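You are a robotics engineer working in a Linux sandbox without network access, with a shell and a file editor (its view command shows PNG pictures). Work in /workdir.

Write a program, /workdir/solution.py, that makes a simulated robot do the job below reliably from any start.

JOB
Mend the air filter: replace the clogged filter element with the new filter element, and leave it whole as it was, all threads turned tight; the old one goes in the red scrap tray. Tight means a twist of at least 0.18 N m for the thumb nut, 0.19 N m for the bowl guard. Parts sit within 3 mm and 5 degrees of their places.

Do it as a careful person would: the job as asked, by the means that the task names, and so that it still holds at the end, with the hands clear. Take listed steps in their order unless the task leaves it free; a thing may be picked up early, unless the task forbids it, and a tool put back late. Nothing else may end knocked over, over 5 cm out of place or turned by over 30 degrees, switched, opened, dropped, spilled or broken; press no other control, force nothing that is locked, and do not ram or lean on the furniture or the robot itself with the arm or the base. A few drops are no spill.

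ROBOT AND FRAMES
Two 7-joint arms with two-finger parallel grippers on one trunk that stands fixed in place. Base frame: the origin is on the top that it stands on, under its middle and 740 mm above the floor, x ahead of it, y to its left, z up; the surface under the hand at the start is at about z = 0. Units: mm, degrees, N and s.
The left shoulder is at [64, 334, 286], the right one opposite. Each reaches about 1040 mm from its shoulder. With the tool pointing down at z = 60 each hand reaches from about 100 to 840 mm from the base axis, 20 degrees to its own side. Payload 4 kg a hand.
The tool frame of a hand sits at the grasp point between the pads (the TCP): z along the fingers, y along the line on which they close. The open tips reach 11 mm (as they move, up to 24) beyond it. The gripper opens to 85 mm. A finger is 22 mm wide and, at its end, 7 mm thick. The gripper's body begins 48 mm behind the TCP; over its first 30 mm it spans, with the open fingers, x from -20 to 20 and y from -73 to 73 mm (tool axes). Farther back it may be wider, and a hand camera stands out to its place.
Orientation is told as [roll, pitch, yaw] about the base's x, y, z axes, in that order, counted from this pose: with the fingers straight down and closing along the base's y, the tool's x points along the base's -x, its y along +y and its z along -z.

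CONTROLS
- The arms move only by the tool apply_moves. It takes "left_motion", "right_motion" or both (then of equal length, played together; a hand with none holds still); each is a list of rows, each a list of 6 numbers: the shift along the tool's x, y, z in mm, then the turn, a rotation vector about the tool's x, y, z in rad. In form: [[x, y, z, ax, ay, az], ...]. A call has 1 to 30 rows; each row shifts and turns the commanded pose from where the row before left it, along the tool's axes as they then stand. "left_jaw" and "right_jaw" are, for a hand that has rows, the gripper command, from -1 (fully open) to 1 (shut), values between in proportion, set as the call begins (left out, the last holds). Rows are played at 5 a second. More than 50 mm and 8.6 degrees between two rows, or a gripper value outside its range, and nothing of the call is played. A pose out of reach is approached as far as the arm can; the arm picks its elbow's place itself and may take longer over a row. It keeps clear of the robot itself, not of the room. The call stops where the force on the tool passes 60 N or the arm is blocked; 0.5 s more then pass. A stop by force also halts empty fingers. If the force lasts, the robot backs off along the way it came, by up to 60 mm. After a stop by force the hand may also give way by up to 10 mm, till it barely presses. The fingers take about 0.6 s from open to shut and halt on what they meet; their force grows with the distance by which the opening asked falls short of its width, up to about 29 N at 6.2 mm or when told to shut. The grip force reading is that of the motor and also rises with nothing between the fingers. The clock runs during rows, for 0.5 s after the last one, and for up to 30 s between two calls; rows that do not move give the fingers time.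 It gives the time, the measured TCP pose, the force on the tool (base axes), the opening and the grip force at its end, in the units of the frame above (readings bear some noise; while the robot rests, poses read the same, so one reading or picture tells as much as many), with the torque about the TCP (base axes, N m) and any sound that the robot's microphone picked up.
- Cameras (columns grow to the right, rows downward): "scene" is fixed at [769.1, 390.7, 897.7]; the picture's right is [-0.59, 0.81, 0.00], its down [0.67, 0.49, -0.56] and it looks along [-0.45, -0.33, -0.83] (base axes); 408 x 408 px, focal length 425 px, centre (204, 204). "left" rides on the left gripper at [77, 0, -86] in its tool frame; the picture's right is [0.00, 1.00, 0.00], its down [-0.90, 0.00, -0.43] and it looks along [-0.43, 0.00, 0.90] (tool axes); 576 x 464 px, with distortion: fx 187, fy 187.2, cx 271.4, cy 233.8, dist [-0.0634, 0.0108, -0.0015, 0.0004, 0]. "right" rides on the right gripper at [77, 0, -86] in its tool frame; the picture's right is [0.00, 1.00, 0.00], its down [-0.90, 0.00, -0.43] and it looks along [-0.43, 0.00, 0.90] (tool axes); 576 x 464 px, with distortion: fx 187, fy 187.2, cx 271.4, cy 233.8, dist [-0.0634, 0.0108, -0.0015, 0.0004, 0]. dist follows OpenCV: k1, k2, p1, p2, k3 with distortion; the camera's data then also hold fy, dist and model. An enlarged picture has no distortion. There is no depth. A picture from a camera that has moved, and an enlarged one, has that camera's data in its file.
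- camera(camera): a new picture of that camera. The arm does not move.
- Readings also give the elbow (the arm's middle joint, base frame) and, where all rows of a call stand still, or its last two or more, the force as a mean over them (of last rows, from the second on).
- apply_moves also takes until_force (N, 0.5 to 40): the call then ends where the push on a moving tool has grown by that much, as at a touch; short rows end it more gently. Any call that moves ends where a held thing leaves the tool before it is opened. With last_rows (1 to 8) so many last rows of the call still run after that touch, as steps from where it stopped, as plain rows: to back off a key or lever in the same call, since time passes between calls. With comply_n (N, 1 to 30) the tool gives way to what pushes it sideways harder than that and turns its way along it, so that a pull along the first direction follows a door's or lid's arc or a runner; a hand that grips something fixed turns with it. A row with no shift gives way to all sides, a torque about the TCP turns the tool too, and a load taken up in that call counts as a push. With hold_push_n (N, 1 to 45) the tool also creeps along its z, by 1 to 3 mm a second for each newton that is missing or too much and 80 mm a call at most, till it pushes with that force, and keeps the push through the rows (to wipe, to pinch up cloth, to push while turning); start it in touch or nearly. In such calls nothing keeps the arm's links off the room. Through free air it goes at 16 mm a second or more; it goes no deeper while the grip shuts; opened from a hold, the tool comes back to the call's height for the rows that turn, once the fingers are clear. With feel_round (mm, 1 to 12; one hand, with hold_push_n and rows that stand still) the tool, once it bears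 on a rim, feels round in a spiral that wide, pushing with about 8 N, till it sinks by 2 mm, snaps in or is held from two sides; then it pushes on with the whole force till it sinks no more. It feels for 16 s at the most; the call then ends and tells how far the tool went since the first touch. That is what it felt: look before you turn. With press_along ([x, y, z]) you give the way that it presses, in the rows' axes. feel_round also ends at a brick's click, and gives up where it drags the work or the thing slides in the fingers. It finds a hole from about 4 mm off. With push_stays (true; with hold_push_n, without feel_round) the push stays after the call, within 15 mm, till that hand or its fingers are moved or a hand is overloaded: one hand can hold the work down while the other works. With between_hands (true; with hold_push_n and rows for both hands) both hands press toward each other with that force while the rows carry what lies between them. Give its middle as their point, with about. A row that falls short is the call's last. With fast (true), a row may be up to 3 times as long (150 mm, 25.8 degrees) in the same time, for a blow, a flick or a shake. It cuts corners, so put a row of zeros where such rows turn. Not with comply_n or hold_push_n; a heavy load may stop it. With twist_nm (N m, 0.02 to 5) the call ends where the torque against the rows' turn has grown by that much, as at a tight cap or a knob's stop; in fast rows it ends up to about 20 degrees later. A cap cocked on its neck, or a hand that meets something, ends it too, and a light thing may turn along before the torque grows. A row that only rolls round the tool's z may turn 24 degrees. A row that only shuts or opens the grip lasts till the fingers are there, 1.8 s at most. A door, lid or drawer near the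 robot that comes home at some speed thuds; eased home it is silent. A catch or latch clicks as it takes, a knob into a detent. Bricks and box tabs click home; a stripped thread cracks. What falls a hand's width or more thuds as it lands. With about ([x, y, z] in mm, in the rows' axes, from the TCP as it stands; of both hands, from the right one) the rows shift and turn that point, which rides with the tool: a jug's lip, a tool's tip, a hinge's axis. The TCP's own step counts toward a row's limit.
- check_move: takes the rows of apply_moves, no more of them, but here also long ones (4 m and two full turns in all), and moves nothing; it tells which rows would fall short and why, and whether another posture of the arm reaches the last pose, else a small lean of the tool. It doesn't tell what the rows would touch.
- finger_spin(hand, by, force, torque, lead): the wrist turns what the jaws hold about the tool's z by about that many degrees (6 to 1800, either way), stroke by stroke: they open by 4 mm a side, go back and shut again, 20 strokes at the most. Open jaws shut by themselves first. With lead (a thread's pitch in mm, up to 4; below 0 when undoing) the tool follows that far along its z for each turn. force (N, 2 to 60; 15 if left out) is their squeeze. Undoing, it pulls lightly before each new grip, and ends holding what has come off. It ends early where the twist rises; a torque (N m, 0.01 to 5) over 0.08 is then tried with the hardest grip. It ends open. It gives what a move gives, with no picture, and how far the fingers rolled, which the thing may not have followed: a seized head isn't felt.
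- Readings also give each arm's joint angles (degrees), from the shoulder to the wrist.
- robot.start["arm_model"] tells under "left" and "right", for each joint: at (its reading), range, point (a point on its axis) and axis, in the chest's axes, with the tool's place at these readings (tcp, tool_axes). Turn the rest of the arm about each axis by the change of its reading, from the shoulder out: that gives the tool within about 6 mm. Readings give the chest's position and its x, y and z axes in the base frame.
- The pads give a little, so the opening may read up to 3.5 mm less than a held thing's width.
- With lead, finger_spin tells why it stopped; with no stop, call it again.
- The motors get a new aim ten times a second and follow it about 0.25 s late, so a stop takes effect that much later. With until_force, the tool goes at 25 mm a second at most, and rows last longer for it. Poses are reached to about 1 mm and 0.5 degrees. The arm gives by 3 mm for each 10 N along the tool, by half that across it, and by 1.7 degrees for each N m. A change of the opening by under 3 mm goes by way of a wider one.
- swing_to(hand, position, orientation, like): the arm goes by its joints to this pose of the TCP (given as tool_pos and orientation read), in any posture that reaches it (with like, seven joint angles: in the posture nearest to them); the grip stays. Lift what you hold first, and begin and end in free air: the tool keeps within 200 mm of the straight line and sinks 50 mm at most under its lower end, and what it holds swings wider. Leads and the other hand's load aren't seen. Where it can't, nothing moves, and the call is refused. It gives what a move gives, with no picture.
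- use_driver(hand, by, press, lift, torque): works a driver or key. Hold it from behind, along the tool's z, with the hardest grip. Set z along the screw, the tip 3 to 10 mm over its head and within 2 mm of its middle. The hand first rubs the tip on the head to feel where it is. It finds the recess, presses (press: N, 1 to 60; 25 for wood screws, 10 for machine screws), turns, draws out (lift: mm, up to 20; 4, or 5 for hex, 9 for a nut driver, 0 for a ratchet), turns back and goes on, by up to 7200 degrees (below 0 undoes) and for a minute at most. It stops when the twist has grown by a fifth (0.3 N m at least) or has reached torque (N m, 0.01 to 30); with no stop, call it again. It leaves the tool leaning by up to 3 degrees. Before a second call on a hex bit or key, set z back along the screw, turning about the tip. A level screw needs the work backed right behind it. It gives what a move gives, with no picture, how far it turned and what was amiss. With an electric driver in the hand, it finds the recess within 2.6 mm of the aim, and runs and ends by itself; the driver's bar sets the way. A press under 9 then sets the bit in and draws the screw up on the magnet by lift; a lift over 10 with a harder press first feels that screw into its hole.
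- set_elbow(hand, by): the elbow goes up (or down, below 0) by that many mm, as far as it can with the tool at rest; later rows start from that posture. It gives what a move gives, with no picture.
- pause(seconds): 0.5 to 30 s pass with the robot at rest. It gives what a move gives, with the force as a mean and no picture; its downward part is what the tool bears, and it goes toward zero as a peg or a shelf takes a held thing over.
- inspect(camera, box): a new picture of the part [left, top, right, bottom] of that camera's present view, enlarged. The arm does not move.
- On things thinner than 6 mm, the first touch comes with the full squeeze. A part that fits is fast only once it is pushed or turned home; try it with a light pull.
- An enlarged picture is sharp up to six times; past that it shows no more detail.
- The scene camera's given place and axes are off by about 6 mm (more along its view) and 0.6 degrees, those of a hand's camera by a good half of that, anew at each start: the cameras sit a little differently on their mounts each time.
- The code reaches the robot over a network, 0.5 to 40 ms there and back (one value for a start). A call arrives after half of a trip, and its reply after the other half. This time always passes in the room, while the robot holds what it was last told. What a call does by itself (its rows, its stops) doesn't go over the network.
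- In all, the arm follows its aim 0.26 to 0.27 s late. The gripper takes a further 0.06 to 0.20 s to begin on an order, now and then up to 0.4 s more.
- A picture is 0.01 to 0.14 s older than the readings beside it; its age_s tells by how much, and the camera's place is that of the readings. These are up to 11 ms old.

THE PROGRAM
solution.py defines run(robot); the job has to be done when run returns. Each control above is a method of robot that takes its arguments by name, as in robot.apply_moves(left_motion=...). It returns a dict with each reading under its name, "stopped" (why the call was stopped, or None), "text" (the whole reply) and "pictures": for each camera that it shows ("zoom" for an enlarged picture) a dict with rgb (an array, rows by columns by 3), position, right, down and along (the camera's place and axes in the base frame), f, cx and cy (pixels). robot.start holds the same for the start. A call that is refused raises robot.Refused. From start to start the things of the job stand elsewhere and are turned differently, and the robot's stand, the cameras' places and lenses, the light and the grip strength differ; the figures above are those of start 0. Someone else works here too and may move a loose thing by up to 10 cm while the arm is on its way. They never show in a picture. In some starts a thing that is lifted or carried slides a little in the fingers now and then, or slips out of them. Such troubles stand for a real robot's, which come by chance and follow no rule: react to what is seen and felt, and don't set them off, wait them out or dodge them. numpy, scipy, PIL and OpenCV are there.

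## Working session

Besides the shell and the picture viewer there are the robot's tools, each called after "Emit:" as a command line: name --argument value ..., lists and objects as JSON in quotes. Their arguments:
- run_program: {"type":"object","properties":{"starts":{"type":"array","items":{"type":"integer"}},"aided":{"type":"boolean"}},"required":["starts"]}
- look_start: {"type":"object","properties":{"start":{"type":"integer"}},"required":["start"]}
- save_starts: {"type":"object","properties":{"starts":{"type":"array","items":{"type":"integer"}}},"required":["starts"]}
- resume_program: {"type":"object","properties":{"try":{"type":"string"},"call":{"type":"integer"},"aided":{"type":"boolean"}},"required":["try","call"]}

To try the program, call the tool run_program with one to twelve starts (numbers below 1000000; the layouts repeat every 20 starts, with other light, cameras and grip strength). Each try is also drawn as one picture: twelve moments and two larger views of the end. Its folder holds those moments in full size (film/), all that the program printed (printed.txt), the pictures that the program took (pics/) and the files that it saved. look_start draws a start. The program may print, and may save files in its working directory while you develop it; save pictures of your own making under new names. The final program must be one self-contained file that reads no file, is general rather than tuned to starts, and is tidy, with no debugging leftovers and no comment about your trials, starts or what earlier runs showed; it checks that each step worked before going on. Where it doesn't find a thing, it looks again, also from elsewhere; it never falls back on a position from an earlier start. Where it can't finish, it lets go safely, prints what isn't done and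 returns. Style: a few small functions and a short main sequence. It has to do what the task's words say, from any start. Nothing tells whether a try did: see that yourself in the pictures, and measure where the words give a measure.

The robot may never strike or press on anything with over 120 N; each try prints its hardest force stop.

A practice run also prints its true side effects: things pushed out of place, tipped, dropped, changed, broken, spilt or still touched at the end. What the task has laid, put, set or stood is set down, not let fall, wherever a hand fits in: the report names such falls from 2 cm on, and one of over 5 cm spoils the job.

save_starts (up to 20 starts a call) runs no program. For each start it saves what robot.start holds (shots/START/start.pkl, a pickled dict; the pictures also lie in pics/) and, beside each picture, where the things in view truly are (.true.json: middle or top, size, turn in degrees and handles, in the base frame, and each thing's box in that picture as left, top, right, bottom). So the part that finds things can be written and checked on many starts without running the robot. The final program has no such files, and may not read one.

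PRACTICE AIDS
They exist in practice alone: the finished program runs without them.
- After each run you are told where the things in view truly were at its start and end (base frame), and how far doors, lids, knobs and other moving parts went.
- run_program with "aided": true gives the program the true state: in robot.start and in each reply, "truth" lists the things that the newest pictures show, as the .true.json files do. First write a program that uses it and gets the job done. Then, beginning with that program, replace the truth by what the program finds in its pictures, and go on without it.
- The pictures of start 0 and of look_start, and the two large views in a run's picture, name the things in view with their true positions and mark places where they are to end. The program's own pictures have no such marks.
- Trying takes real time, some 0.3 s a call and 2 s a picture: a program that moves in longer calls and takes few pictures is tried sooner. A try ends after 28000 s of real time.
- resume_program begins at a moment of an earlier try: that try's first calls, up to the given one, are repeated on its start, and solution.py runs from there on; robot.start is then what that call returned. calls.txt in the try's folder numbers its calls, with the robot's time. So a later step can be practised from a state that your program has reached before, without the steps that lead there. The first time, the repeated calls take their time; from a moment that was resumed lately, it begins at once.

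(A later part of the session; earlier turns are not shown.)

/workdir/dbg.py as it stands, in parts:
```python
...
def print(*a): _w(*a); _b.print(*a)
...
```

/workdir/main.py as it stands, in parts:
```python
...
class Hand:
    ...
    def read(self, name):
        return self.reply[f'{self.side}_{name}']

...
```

Emit:
run_program --starts '[163,168,160,162,166,176,177,173]' --aided true

```text
start 163: the program ran to its end; ended at 202 s after 103 calls; force stops 0; side effects: none; picture: runs/060_start163/film.png
truly, at the start (base frame, mm): swirl ring middle [390.0, -85.0, 71.0], turned 0.0 degrees; new filter element middle [238.0, -51.0, 20.0], turned 165.0 degrees; clear filter bowl middle [390.0, -85.0, 112.0], turned 0.0 degrees; bowl guard middle [390.0, -85.0, 103.0], turned 0.0 degrees; clogged filter element middle [390.0, -85.0, 96.0], turned 0.0 degrees; scrap top [625.0, -85.0, 4.0], turned 0.0 degrees; air filter leaflet middle [405.0, 122.0, 133.0], turned 0.0 degrees; red scrap tray middle [625.0, -85.0, 18.0], turned 0.0 degrees
truly, at the end (base frame, mm): new filter element middle [238.0, -51.0, 20.0], turned 165.0 degrees; clear filter bowl middle [390.0, -85.0, 112.0], turned 0.0 degrees; bowl guard middle [390.0, -85.0, 103.0], turned 0.0 degrees; scrap top [625.0, -85.0, 4.0], turned 0.0 degrees; red scrap tray middle [625.0, -85.0, 18.0], turned 0.0 degrees; air filter leaflet middle [405.0, 122.0, 133.0], turned 0.0 degrees
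FALSE bowl guard [244.  53.] 0
FALSE bowl [239.  49.] 0

start 168: the program ran to its end; ended at 185 s after 98 calls; force stops 0; side effects: none; picture: runs/060_start168/film.png
truly, at the start (base frame, mm): new filter element middle [127.0, 41.0, 20.0], turned -35.0 degrees; clear filter bowl middle [390.0, -85.0, 112.0], turned 0.0 degrees; bowl guard middle [390.0, -85.0, 103.0], turned 0.0 degrees; scrap top [625.0, -85.0, 4.0], turned 0.0 degrees; air filter leaflet middle [485.0, 156.0, 133.0], turned 10.0 degrees
truly, at the end (base frame, mm): new filter element middle [127.0, 41.0, 20.0], turned -35.0 degrees; clear filter bowl middle [390.0, -85.0, 112.0], turned 0.0 degrees; bowl guard middle [390.0, -85.0, 103.0], turned 0.0 degrees; scrap top [625.0, -85.0, 4.0], turned 0.0 degrees; red scrap tray middle [625.0, -85.0, 18.0], turned 0.0 degrees; air filter leaflet middle [485.0, 156.0, 133.0], turned 10.0 degrees
FALSE bowl guard [339.  62.] 10
FALSE bowl [333.  56.] 10

start 160: the program ran to its end; ended at 274 s after 148 calls; force stops 0; side effects: none; picture: runs/060_start160/film.png
truly, at the start (base frame, mm): swirl ring middle [360.0, 85.0, 71.0], turned 180.0 degrees; new filter element middle [592.0, 129.0, 20.0], turned -157.0 degrees; clear filter bowl middle [360.0, 85.0, 112.0], turned 180.0 degrees; bowl guard middle [360.0, 85.0, 103.0], turned 180.0 degrees; clogged filter element middle [360.0, 85.0, 96.0], turned 180.0 degrees; scrap top [125.0, 85.0, 4.0], turned 180.0 degrees; air filter leaflet middle [451.0, -183.0, 133.0], turned 173.0 degrees; red scrap tray middle [125.0, 85.0, 18.0], turned 180.0 degrees
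truly, at the end (base frame, mm): swirl ring middle [360.0, 85.0, 71.0], turned 180.0 degrees; new filter element middle [592.0, 129.0, 20.0], turned -157.0 degrees; clear filter bowl middle [360.0, 85.0, 112.0], turned 180.0 degrees; bowl guard middle [360.0, 85.0, 103.0], turned 180.0 degrees; clogged filter element middle [360.0, 85.0, 96.0], turned 180.0 degrees; scrap top [125.0, 85.0, 4.0], turned 180.0 degrees; air filter leaflet middle [451.0, -183.0, 133.0], turned 173.0 degrees
FALSE bowl guard [ 273. -115.] 75
FALSE bowl [ 626. -131.] 175

start 162: the program ran to its end; ended at 269 s after 141 calls; force stops 0; side effects: none; picture: runs/060_start162/film.png
truly, at the start (base frame, mm): new filter element middle [753.0, 27.0, 20.0], turned -36.0 degrees; clear filter bowl middle [460.0, 85.0, 112.0], turned 180.0 degrees; bowl guard middle [460.0, 85.0, 103.0], turned 180.0 degrees; scrap top [225.0, 85.0, 4.0], turned 180.0 degrees; air filter leaflet middle [471.0, -215.0, 133.0], turned 164.0 degrees; red scrap tray middle [225.0, 85.0, 18.0], turned 180.0 degrees
truly, at the end (base frame, mm): swirl ring middle [460.0, 85.0, 71.0], turned 180.0 degrees; new filter element middle [753.0, 27.0, 20.0], turned -36.0 degrees; clear filter bowl middle [460.0, 85.0, 112.0], turned 180.0 degrees; bowl guard middle [460.0, 85.0, 103.0], turned 180.0 degrees; clogged filter element middle [460.0, 85.0, 96.0], turned 180.0 degrees; scrap top [225.0, 85.0, 4.0], turned 180.0 degrees; red scrap tray middle [225.0, 85.0, 18.0], turned 180.0 degrees; air filter leaflet middle [471.0, -215.0, 133.0], turned 164.0 degrees
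FALSE bowl guard [2. 1.] 90
FALSE bowl [ 331. -100.] 165

start 166: the program ran to its end; ended at 204 s after 105 calls; force stops 0; side effects: none; picture: runs/060_start166/film.png
truly, at the start (base frame, mm): new filter element middle [630.0, 171.0, 20.0], turned -171.0 degrees; clear filter bowl middle [410.0, 85.0, 112.0], turned 180.0 degrees; bowl guard middle [410.0, 85.0, 103.0], turned 180.0 degrees; scrap top [175.0, 85.0, 4.0], turned 180.0 degrees; air filter leaflet middle [436.0, -215.0, 133.0], turned 164.0 degrees
truly, at the end (base frame, mm): swirl ring middle [410.0, 85.0, 71.0], turned 180.0 degrees; new filter element middle [630.0, 171.0, 20.0], turned -171.0 degrees; clear filter bowl middle [410.0, 85.0, 112.0], turned 180.0 degrees; bowl guard middle [410.0, 85.0, 103.0], turned 180.0 degrees; clogged filter element middle [410.0, 85.0, 96.0], turned 180.0 degrees; scrap top [175.0, 85.0, 4.0], turned 180.0 degrees; air filter leaflet middle [436.0, -215.0, 133.0], turned 164.0 degrees
FALSE bowl guard [ 302. -109.] 165
FALSE bowl [ 295. -103.] 165

start 176: the program ran to its end; ended at 219 s after 117 calls; force stops 0; side effects: none; picture: runs/060_start176/film.png
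truly, at the start (base frame, mm): swirl ring middle [390.0, -85.0, 71.0], turned 0.0 degrees; new filter element middle [348.0, -224.0, 20.0], turned -32.0 degrees; clear filter bowl middle [390.0, -85.0, 112.0], turned 0.0 degrees; bowl guard middle [390.0, -85.0, 103.0], turned 0.0 degrees; clogged filter element middle [390.0, -85.0, 96.0], turned 0.0 degrees; scrap top [625.0, -85.0, 4.0], turned 0.0 degrees; air filter leaflet middle [337.0, 106.0, 133.0], turned 3.0 degrees; red scrap tray middle [625.0, -85.0, 18.0], turned 0.0 degrees
truly, at the end (base frame, mm): new filter element middle [348.0, -224.0, 20.0], turned -32.0 degrees; clear filter bowl middle [390.0, -85.0, 112.0], turned 0.0 degrees; bowl guard middle [390.0, -85.0, 103.0], turned 0.0 degrees; scrap top [625.0, -85.0, 4.0], turned 0.0 degrees; red scrap tray middle [625.0, -85.0, 18.0], turned 0.0 degrees; air filter leaflet middle [337.0, 106.0, 133.0], turned 3.0 degrees
FALSE bowl guard [502.  49.] 0
FALSE bowl [507.  45.] 0

start 177: the program ran to its end; ended at 241 s after 128 calls; force stops 0; side effects: none; picture: runs/060_start177/film.png
truly, at the start (base frame, mm): new filter element middle [312.0, 10.0, 20.0], turned 176.0 degrees; clear filter bowl middle [390.0, -85.0, 112.0], turned 0.0 degrees; bowl guard middle [390.0, -85.0, 103.0], turned 0.0 degrees; clogged filter element middle [390.0, -85.0, 96.0], turned 0.0 degrees; scrap top [625.0, -85.0, 4.0], turned 0.0 degrees; air filter leaflet middle [527.0, 242.0, 133.0], turned 7.0 degrees
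truly, at the end (base frame, mm): new filter element middle [312.0, 10.0, 20.0], turned 176.0 degrees; clear filter bowl middle [390.0, -85.0, 112.0], turned 0.0 degrees; bowl guard middle [390.0, -85.0, 103.0], turned 0.0 degrees; clogged filter element middle [390.0, -85.0, 96.0], turned 0.0 degrees; scrap top [625.0, -85.0, 4.0], turned 0.0 degrees; red scrap tray middle [625.0, -85.0, 18.0], turned 0.0 degrees; air filter leaflet middle [527.0, 242.0, 133.0], turned 7.0 degrees
FALSE bowl guard [-0.  1.] 90
FALSE bowl [  59. -305.] 0

start 173: the program ran to its end; ended at 212 s after 110 calls; force stops 0; side effects: none; picture: runs/060_start173/film.png
truly, at the start (base frame, mm): swirl ring middle [460.0, 85.0, 71.0], turned 180.0 degrees; new filter element middle [742.0, 31.0, 20.0], turned -35.0 degrees; clear filter bowl middle [460.0, 85.0, 112.0], turned 180.0 degrees; bowl guard middle [460.0, 85.0, 103.0], turned 180.0 degrees; scrap top [225.0, 85.0, 4.0], turned 180.0 degrees; air filter leaflet middle [383.0, -103.0, 133.0], turned 178.0 degrees; red scrap tray middle [225.0, 85.0, 18.0], turned 180.0 degrees
truly, at the end (base frame, mm): swirl ring middle [460.0, 85.0, 71.0], turned 180.0 degrees; new filter element middle [742.0, 31.0, 20.0], turned -35.0 degrees; clear filter bowl middle [460.0, 85.0, 112.0], turned 180.0 degrees; bowl guard middle [460.0, 85.0, 103.0], turned 180.0 degrees; clogged filter element middle [460.0, 85.0, 96.0], turned 180.0 degrees; scrap top [225.0, 85.0, 4.0], turned 180.0 degrees; red scrap tray middle [225.0, 85.0, 18.0], turned 180.0 degrees; air filter leaflet middle [383.0, -103.0, 133.0], turned 178.0 degrees
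FALSE bowl guard [547. -42.] 0
FALSE bowl [553. -38.] 0
```

```bash
cd /workdir && cp main.py solution.py; python - <<'E'
import glob,re,json
from collections import defaultdict
d=defaultdict(list)
for f in glob.glob('runs/060_*/log.txt'):
    for m in re.finditer(r"> (pick_out\w*) \['(.*)'\] (.*)",open(f).read().split('fit_mount')[-1]):
        r=json.loads(m[3]); d[m[1],m[2]].append((r[0],[round(x) for x in r[1]],f[14:17]))
for k in sorted(d):
    if 'new' not in k[1]: print(k,len(d[k]),sorted(d[k])[-4:])
E
```

```text
('pick_out', 'baffle disc') 72 [(0.0, [521, 36], '162'), (-0.0, [521, 36], '166'), (0.0, [521, 36], '173'), (0.01, [249, 122], '176')]
('pick_out', 'bowl') 47 [(0.48, [509, 117], '173'), (0.5, [404, 42], '160'), (0.51, [385, 9], '160'), (0.51, [393, 12], '160')]
('pick_out', 'bowl guard') 34 [(0.34, [524, -38], '173'), (0.35, [362, 63], '168'), (0.36, [269, 51], '163'), (0.43, [299, -73], '177')]
('pick_out', 'clogged element') 78 [(0.23, [586, 110], '160'), (0.23, [886, -417], '163'), (0.24, [888, -418], '177'), (0.27, [643, 193], '166')]
('pick_out', 'thumb nut') 72 [(0.34, [429, -87], '176'), (0.34, [435, -91], '177'), (0.35, [397, 87], '160'), (0.35, [418, 88], '162')]
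('pick_out_fallen', 'baffle disc') 72 [(0.0, [856, -91], '177'), (0.0, [876, -118], '176'), (0.58, [224, 124], '176'), (0.59, [505, -124], '173')]
('pick_out_fallen', 'bowl') 47 [(0.75, [331, -101], '162'), (0.75, [422, 213], '160'), (0.75, [505, 41], '176'), (0.75, [624, -123], '160')]
('pick_out_fallen', 'bowl guard') 34 [(0.75, [309, -116], '162'), (0.76, [0, 1], '177'), (0.76, [498, 45], '176'), (0.77, [2, 1], '162')]
('pick_out_fallen', 'clogged element') 78 [(0.74, [183, 28], '162'), (0.74, [266, 143], '162'), (0.74, [268, 143], '162'), (0.74, [663, -143], '177')]
('pick_out_fallen', 'thumb nut') 72 [(0.12, [524, 85], '173'), (0.14, [454, -85], '168'), (0.18, [327, 125], '176'), (0.57, [400, -124], '173')]
```

```bash
cd /workdir; diff main.py solution.py && echo same; wc -l main.py; sed -n 1,330p main.py
```

```text
same
884 main.py
"""Replace the element of an air filter.

One hand takes the stack apart, parks the parts on the bench, lays the clogged element in the
scrap tray and builds the stack up again. Every part is round and is found by matching circles.
Lengths are in mm and angles in degrees.
"""
from collections import Counter, namedtuple
from contextlib import suppress
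from functools import partial
from itertools import product

import cv2
import numpy as np
from scipy import ndimage
from scipy.optimize import least_squares
from scipy.signal import fftconvolve
from scipy.spatial.transform import Rotation

# rim, core: (radius, height above the foot) of the outer edge and of the hole or nub on top.
# seat: height of the foot on the filter. grip: height of the TCP above the foot.
# colour: ranges of warmth, greenness and lightness, counted from those of the bench.
Part = namedtuple('Part', 'name rim core seat grip colour pitch', defaults=[0])
GUARD = Part('bowl guard', (28, 104.5), (8, 105), 50.5, 91, ((-.9, -.2), (-.2, .1), (-1.3, .5)), 2)
BOWL = Part('bowl', (24, 91), (4.75, 103), 60, 80, ((-.7, -.1), (-.2, .1), (-.6, .6)))
NUT = Part('thumb nut', (13, 14), (3.4, 14), 128, 27, ((-.3, 1.2), (.06, .45), (-1.3, .8)), 1)
BAFFLE = Part('baffle disc', (19.3, 9), (3.55, 12), 116, 26, ((-1.3, -.1), (.25, 1.3), (-1.3, .5)))
OLD = Part('clogged element', (15, 39.5), (3.75, 40), 76, 40, ((-.15, .6), (-.2, .07), (-1.8, -.2)))
NEW = Part('new element', (15, 39.5), (3.75, 40), 76, 40, ((-.8, -.12), (-.2, .1), (-.3, 1)))
COVERS = (GUARD, BOWL, NUT, BAFFLE)  # what sits over the element, outermost first

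THREAD_LENGTH, CHAMFER_RADIUS, PLATE_HALF_WIDTH = 6, 4.25, 50
TIGHT = 0.26                # N m, a good margin over what the job asks
STUD_TOP, BOWL_TOP, TRAY_FLOOR = 140, 163, 4
CARRY_Z, LOOK_Z = 190, 300  # heights of a carried part's foot and of the TCP while searching
SHOULDER, HAND_LENGTH = (64, 334), 310
YAW_RANGE, WRIST_LIMIT = 125, 162
DOWN = np.diag([-1.0, 1.0, -1.0])
HAND_OUTLINE = np.array([(0, 40), (0, -40), (0, 70), (0, -70), (-40, 0),
                         (65, 25), (65, -25), (100, 20), (100, -20)])


class Trouble(Exception):
    """A step did not go as it should."""


def require(condition, complaint):
    if not condition:
        raise Trouble(complaint)


def best(findings):
    """The finding with the highest score, which comes first in each."""
    return max(findings, key=lambda finding: finding[0])


def distance(a, b):
    """Distance in plan."""
    return np.linalg.norm(np.asarray(a)[..., :2] - np.asarray(b)[..., :2], axis=-1)


def tool_axes(yaw, lean=0):
    return Rotation.from_euler('ZY', [yaw, lean], degrees=True).as_matrix() @ DOWN


# ---------------------------------------------------------------- seeing

class View:
    """A picture that maps points of the room to colours; mount corrects the camera's seat."""

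    def __init__(self, picture, mount=np.zeros(6)):
        self.picture = picture
        axes = np.column_stack([picture['right'], picture['down'], picture['along']])
        self.place = picture['position'] + axes @ mount[:3]
        self.axes = axes @ Rotation.from_rotvec(mount[3:], degrees=True).as_matrix()

    def pixels(self, points):
        lens = self.picture
        ray = (points - self.place) @ self.axes
        x, y = (np.clip(ray[..., i] / np.maximum(ray[..., 2], 1), -3, 3) for i in (0, 1))
        k1, k2, p1, p2, k3 = lens.get('dist', np.zeros(5))
        r2 = x * x + y * y
        gain = 1 + r2 * (k1 + r2 * (k2 + r2 * k3))
        u = x * gain + 2 * p1 * x * y + p2 * (r2 + 2 * x * x)
        v = y * gain + 2 * p2 * x * y + p1 * (r2 + 2 * y * y)
        return (np.float32(lens['cx'] + lens['f'] * u),
                np.float32(lens['cy'] + lens.get('fy', lens['f']) * v))

    def colours(self, points):
        """Black where a point lies outside the picture."""
        return cv2.remap(np.float32(self.picture['rgb']), *self.pixels(points), cv2.INTER_LINEAR)

    def tints(self, points):
        """Warmth, greenness and lightness on a log scale, so that the light only shifts them."""
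        r, g, b = np.moveaxis(np.log(cv2.blur(self.colours(points), (3, 3)) + 12), -1, 0)
        return np.dstack([r - b, g - (r + b) / 2, g])


def grid(centre, half, z, step):
    """A level square of points."""
    ticks = np.arange(-half, half + step / 2, step)
    x, y = np.meshgrid(centre[0] + ticks, centre[1] + ticks)
    return np.dstack([x, y, np.full_like(x, z)]).astype(float)


def bench_tint(view):
    tints = view.tints(grid((400, 0), 330, 0, 4)).reshape(-1, 3)
    warm = tints[(tints[:, 0] > 0.1) & (abs(tints[:, 1]) < 0.2)]
    return np.median(warm[warm[:, 0] > 0.6 * np.percentile(warm[:, 0], 85)], axis=0)


def is_bench(tints):
    warmth, green, light = np.moveaxis(tints, -1, 0)
    return (warmth > -0.23) & (warmth < 0.45) & (abs(green) < 0.14) & (light > -0.8)


def is_red(tints):
    return (tints[..., 0] > 0.2) & (tints[..., 1] < -0.25)


def has_colour(tints, part):
    low, high = np.transpose(part.colour)
    return ((tints > low) & (tints < high)).all(axis=2)


def offsets(radius, step):
    """The offsets within a square kernel, as complex numbers."""
    ticks = np.arange(-int(radius / step), int(radius / step) + 1) * step
    return np.add.outer(1j * ticks, ticks)


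def close_gaps(mask, radius, step):
    return ndimage.binary_closing(mask, abs(offsets(radius, step)) <= radius)


def ring_share(mask, inner, outer, step):
    """For each point, the share of a ring round it that the mask covers."""
    reach = abs(offsets(outer, step))
    ring = (reach >= inner) & (reach <= outer)
    return fftconvolve(mask.astype(float), ring / ring.sum(), 'same')


def circle_match(view, points, radius, step, far_side=False):
    """For each point, how well the edges follow a circle round it, from -1 to 1."""
    plan = cv2.GaussianBlur(view.colours(points), (0, 0), 1)
    edges = ((cv2.Sobel(plan, -1, 1, 0) + 1j * cv2.Sobel(plan, -1, 0, 1)) ** 2).sum(axis=2)
    edges /= abs(edges) + (0.25 * (plan.mean(axis=2) + 40)) ** 2
    offset = offsets(radius + 3 * step, step)
    ring = np.exp(-0.5 * ((abs(offset) - radius) / step) ** 2)
    away = complex(*(points.mean(axis=(0, 1)) - view.place)[:2])
    if far_side and abs(away) > 25:
        ring *= (offset / away).real <= 0  # the kernel is mirrored by the convolution
    return fftconvolve(edges, ring / ring.sum() * np.exp(-2j * np.angle(offset)), 'same').real


def best_point(score, points):
    """The highest score and where it lies, between the grid's points."""
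    i, j = np.unravel_index(score.argmax(), score.shape)
    near = np.s_[max(i - 1, 0):i + 2, max(j - 1, 0):j + 2]
    weights = score[near] - score[near].min() + 1e-9
    return score[i, j], np.average(points[near][..., :2].reshape(-1, 2), 0, weights.ravel())


def sight(view, part, around, foot, within, step=0.15, scale=1):
    """Score and place of a part's top in a close picture, which shows it at the given scale."""
    rim, core = (grid(around, within + part.rim[0] + 2, foot + z, step)
                 for _, z in (part.rim, part.core))
    score = (circle_match(view, rim, scale * part.rim[0], step)
             + 2 * circle_match(view, core, scale * part.core[0], step, far_side=part is BOWL)) / 3
    return best_point(score * (distance(core, around) < within), core)


def sight_scaled(view, part, around, foot, within, step, slack):
    """The same for a picture whose scale may be off by the given share."""
    return best(sight(view, part, around, foot, within, step, scale)
                for scale in np.linspace(1 - slack, 1 + slack, 7))


def is_upturned(view, part, spot):
    """Whether an underside shows: the baffle's is flat, the element's has a chamfered hole."""
    if part is BAFFLE:
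        flat, domed = (sight_scaled(view, shape, spot, 0, 2, 0.15, 0.03)[0]
                       for shape in (part._replace(rim=(part.rim[0], part.core[1])), part))
        return flat > domed
    face = grid(spot, 7, part.core[1], 0.1)
    light, reach = np.log(view.colours(face).mean(axis=2) + 12), distance(face, spot)
    chamfer, beyond = (light[abs(reach - CHAMFER_RADIUS - out) < 0.15].mean() for out in (0, 1))
    return part is NEW and beyond - chamfer > 0.027


def sight_end(view, part, end, along, step=0.2):
    """How well the end of a lying part, which faces along, looks like its top."""
    upright = np.array([[-along[1], along[0], 0], [0, 0, 1], [0, 0, 0]])
    face = grid((0, 0), part.core[0] + 10, 0, step)
    score = circle_match(view, face @ upright + [*end, part.rim[0]], part.core[0], step)
    return (score * (distance(face, (0, 0)) < 9)).max()


def search_area(points, around, within, part, others):
    """Which points lie in a square and leave the part room beside others (place, radius)."""
    area = abs(points[..., :2] - around).max(axis=2) < within
    for place, radius in others:
        area &= distance(points, place) > part.rim[0] + radius
    return area


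def pick_out(view, bench, part, around, foot, within, step, others=()):
    """Score and place of a part among other things: by shape, colour and the bench round it."""
    radius = part.rim[0]
    rim, core = (grid(around, within + radius + 50, foot + z, step)
                 for _, z in (part.rim, part.core))
    shape = (circle_match(view, rim, radius, step)
             + circle_match(view, core, part.core[0], step, far_side=part is BOWL)) / 2
    tints = view.tints(rim) - bench
    face = ring_share(has_colour(tints, part), part.core[0] + 2, radius - 2, step)
    ground = ring_share(is_bench(tints), radius + 10, radius + 50, step)
    area = search_area(rim, around, within, part, others)
    return best_point(shape * np.minimum(face / 0.6, 1) * np.minimum(ground / 0.2, 1) * area, rim)


def pick_out_fallen(view, bench, part, around, within, others):
    """Score, middle and heading of a part that lies on its side, away from the other things."""
    radius, length = part.rim
    step = radius / 15
    points = grid(around, within + length, radius, step)
    tints = view.tints(points) - bench
    stands_out = (abs(tints) > (0.23, 0.08, 0.45)).any(axis=2)
    coloured = ndimage.binary_fill_holes(
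        close_gaps(has_colour(tints, part) & stands_out, radius / 4, step))
    covered = coloured | ~is_bench(tints)
    area = search_area(points, around, within, part, others)

    def match(heading):
        offset = offsets(length + radius, step) / np.exp(1j * np.radians(heading))
        beyond = np.maximum(abs(offset.real) - length / 2, abs(offset.imag) - radius)
        body, border = beyond < 0, (beyond > 0) & (beyond < radius / 2)
        score = (fftconvolve(coloured, body / body.sum(), 'same')
                 - fftconvolve(covered, border / border.sum(), 'same') / 2)
        return *best_point(score * area, points), heading
    return best(map(match, range(0, 180, 5)))


def pick_out_tray(view, bench):
    """The middle of what shows of the red tray, or None."""
    points = grid((400, 0), 450, 25, 2)
    blobs, count = ndimage.label(ndimage.binary_opening(is_red(view.tints(points) - bench)))
    if not count:
        return None
    largest = blobs == np.bincount(blobs[blobs > 0]).argmax()
    middle, sides, _ = cv2.minAreaRect(np.float32(points[largest][:, :2]))
    return np.array(middle) if 50 < min(sides) and max(sides) < 190 else None


def shows_in_tray(view, bench, part, middle, step=2):
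    """The largest share of a patch within the tray that has the part's colour."""
    tints = view.tints(grid(middle, 130, 25, step)) - bench
    inside = close_gaps(is_red(tints), 30, step)
    return ring_share(inside & has_colour(tints, part), 0, part.rim[0], step).max()


def fit_mount(sightings, z):
    """The camera's true seat and the place of a point at height z, seen from several sides."""
    def misfits(guess):
        for view, point in sightings:
            true = View(view.picture, guess[:6])
            ray = true.axes @ view.axes.T @ ([*point, z] - view.place)
            yield from (true.place + ray * (z - true.place[2]) / ray[2])[:2] - guess[6:]

    fit = least_squares(lambda guess: [*misfits(guess), *guess[:3] / 12, *guess[3:6] / 1.4],
                        [*np.zeros(6), *sightings[0][1]])
    return fit.x[:6], fit.x[6:], abs(fit.fun[:-6]).max()


# ---------------------------------------------------------------- moving

class Hand:
    """One arm and its camera. A pose is [x, y, z, yaw, lean]; lean tips the fingers towards
    the camera's side. The rows are steps from the commanded pose, so that pose is kept as aim.
    The load stands upright at standing_lean; places tells where parts were last held or seen."""

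    def __init__(self, robot, side):
        self.robot, self.side, self.reply = robot, side, robot.start
        self.sign = 1 if side == 'left' else -1
        self.shoulder = np.multiply(SHOULDER, (1, self.sign))
        self.aim = self.pose_near(self.outward_yaw(self.place) - self.sign * self.wrist)
        self.aim_axes = self.axes
        self.load, self.standing_lean, self.places = None, 0, {}
        self.mount = np.zeros(6)
        picture = robot.start['pictures'][side]
        level = DOWN @ self.axes.T
        self.camera_seat = {key: level @ picture[key] for key in ('right', 'down', 'along')}
        self.camera_seat['position'] = level @ (picture['position'] - self.place)
        self.finder = View({**picture, **self.camera_seat})

    def read(self, name):
        return self.reply[f'{self.side}_{name}']

    @property
    def place(self):
        return np.array(self.read('tool_pos'))

    @property
    def axes(self):
        return Rotation.from_euler('xyz', self.read('orientation'), degrees=True).as_matrix() @ DOWN

    @property
    def wrist(self):
        return self.read('joint angles')[6]

    def pose_near(self, yaw):
        """The measured pose, its yaw counted in the same turn as the given one."""
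        axes = self.axes
        measured, lean = np.degrees([np.arctan2(-axes[0, 1], axes[1, 1]), np.arcsin(axes[2, 0])])
        return np.array([*self.place, yaw + (measured - yaw + 180) % 360 - 180, lean])

    def outward_yaw(self, spot):
        """The yaw that puts the camera on the side away from the shoulder."""
        x, y = spot[:2] - self.shoulder
        return np.degrees(np.arctan2(y, x)) + self.sign * 180

    def yaw_range(self, spot, roll=YAW_RANGE):
        """The lowest and highest yaw that the wrist allows over a spot."""
        return self.outward_yaw(spot) + np.array([-roll, roll])

    def spare_roll(self, way):
        """How far the yaw may still rise (way 1) or fall (way -1)."""
        in_range = YAW_RANGE + way * (self.outward_yaw(self.aim) - self.aim[3])
        return max(min(in_range, WRIST_LIMIT + way * self.sign * self.wrist), 0)

    def lean_for(self, spot):
        """The lean along the outward yaw that keeps the wrist within the arm's reach."""
```

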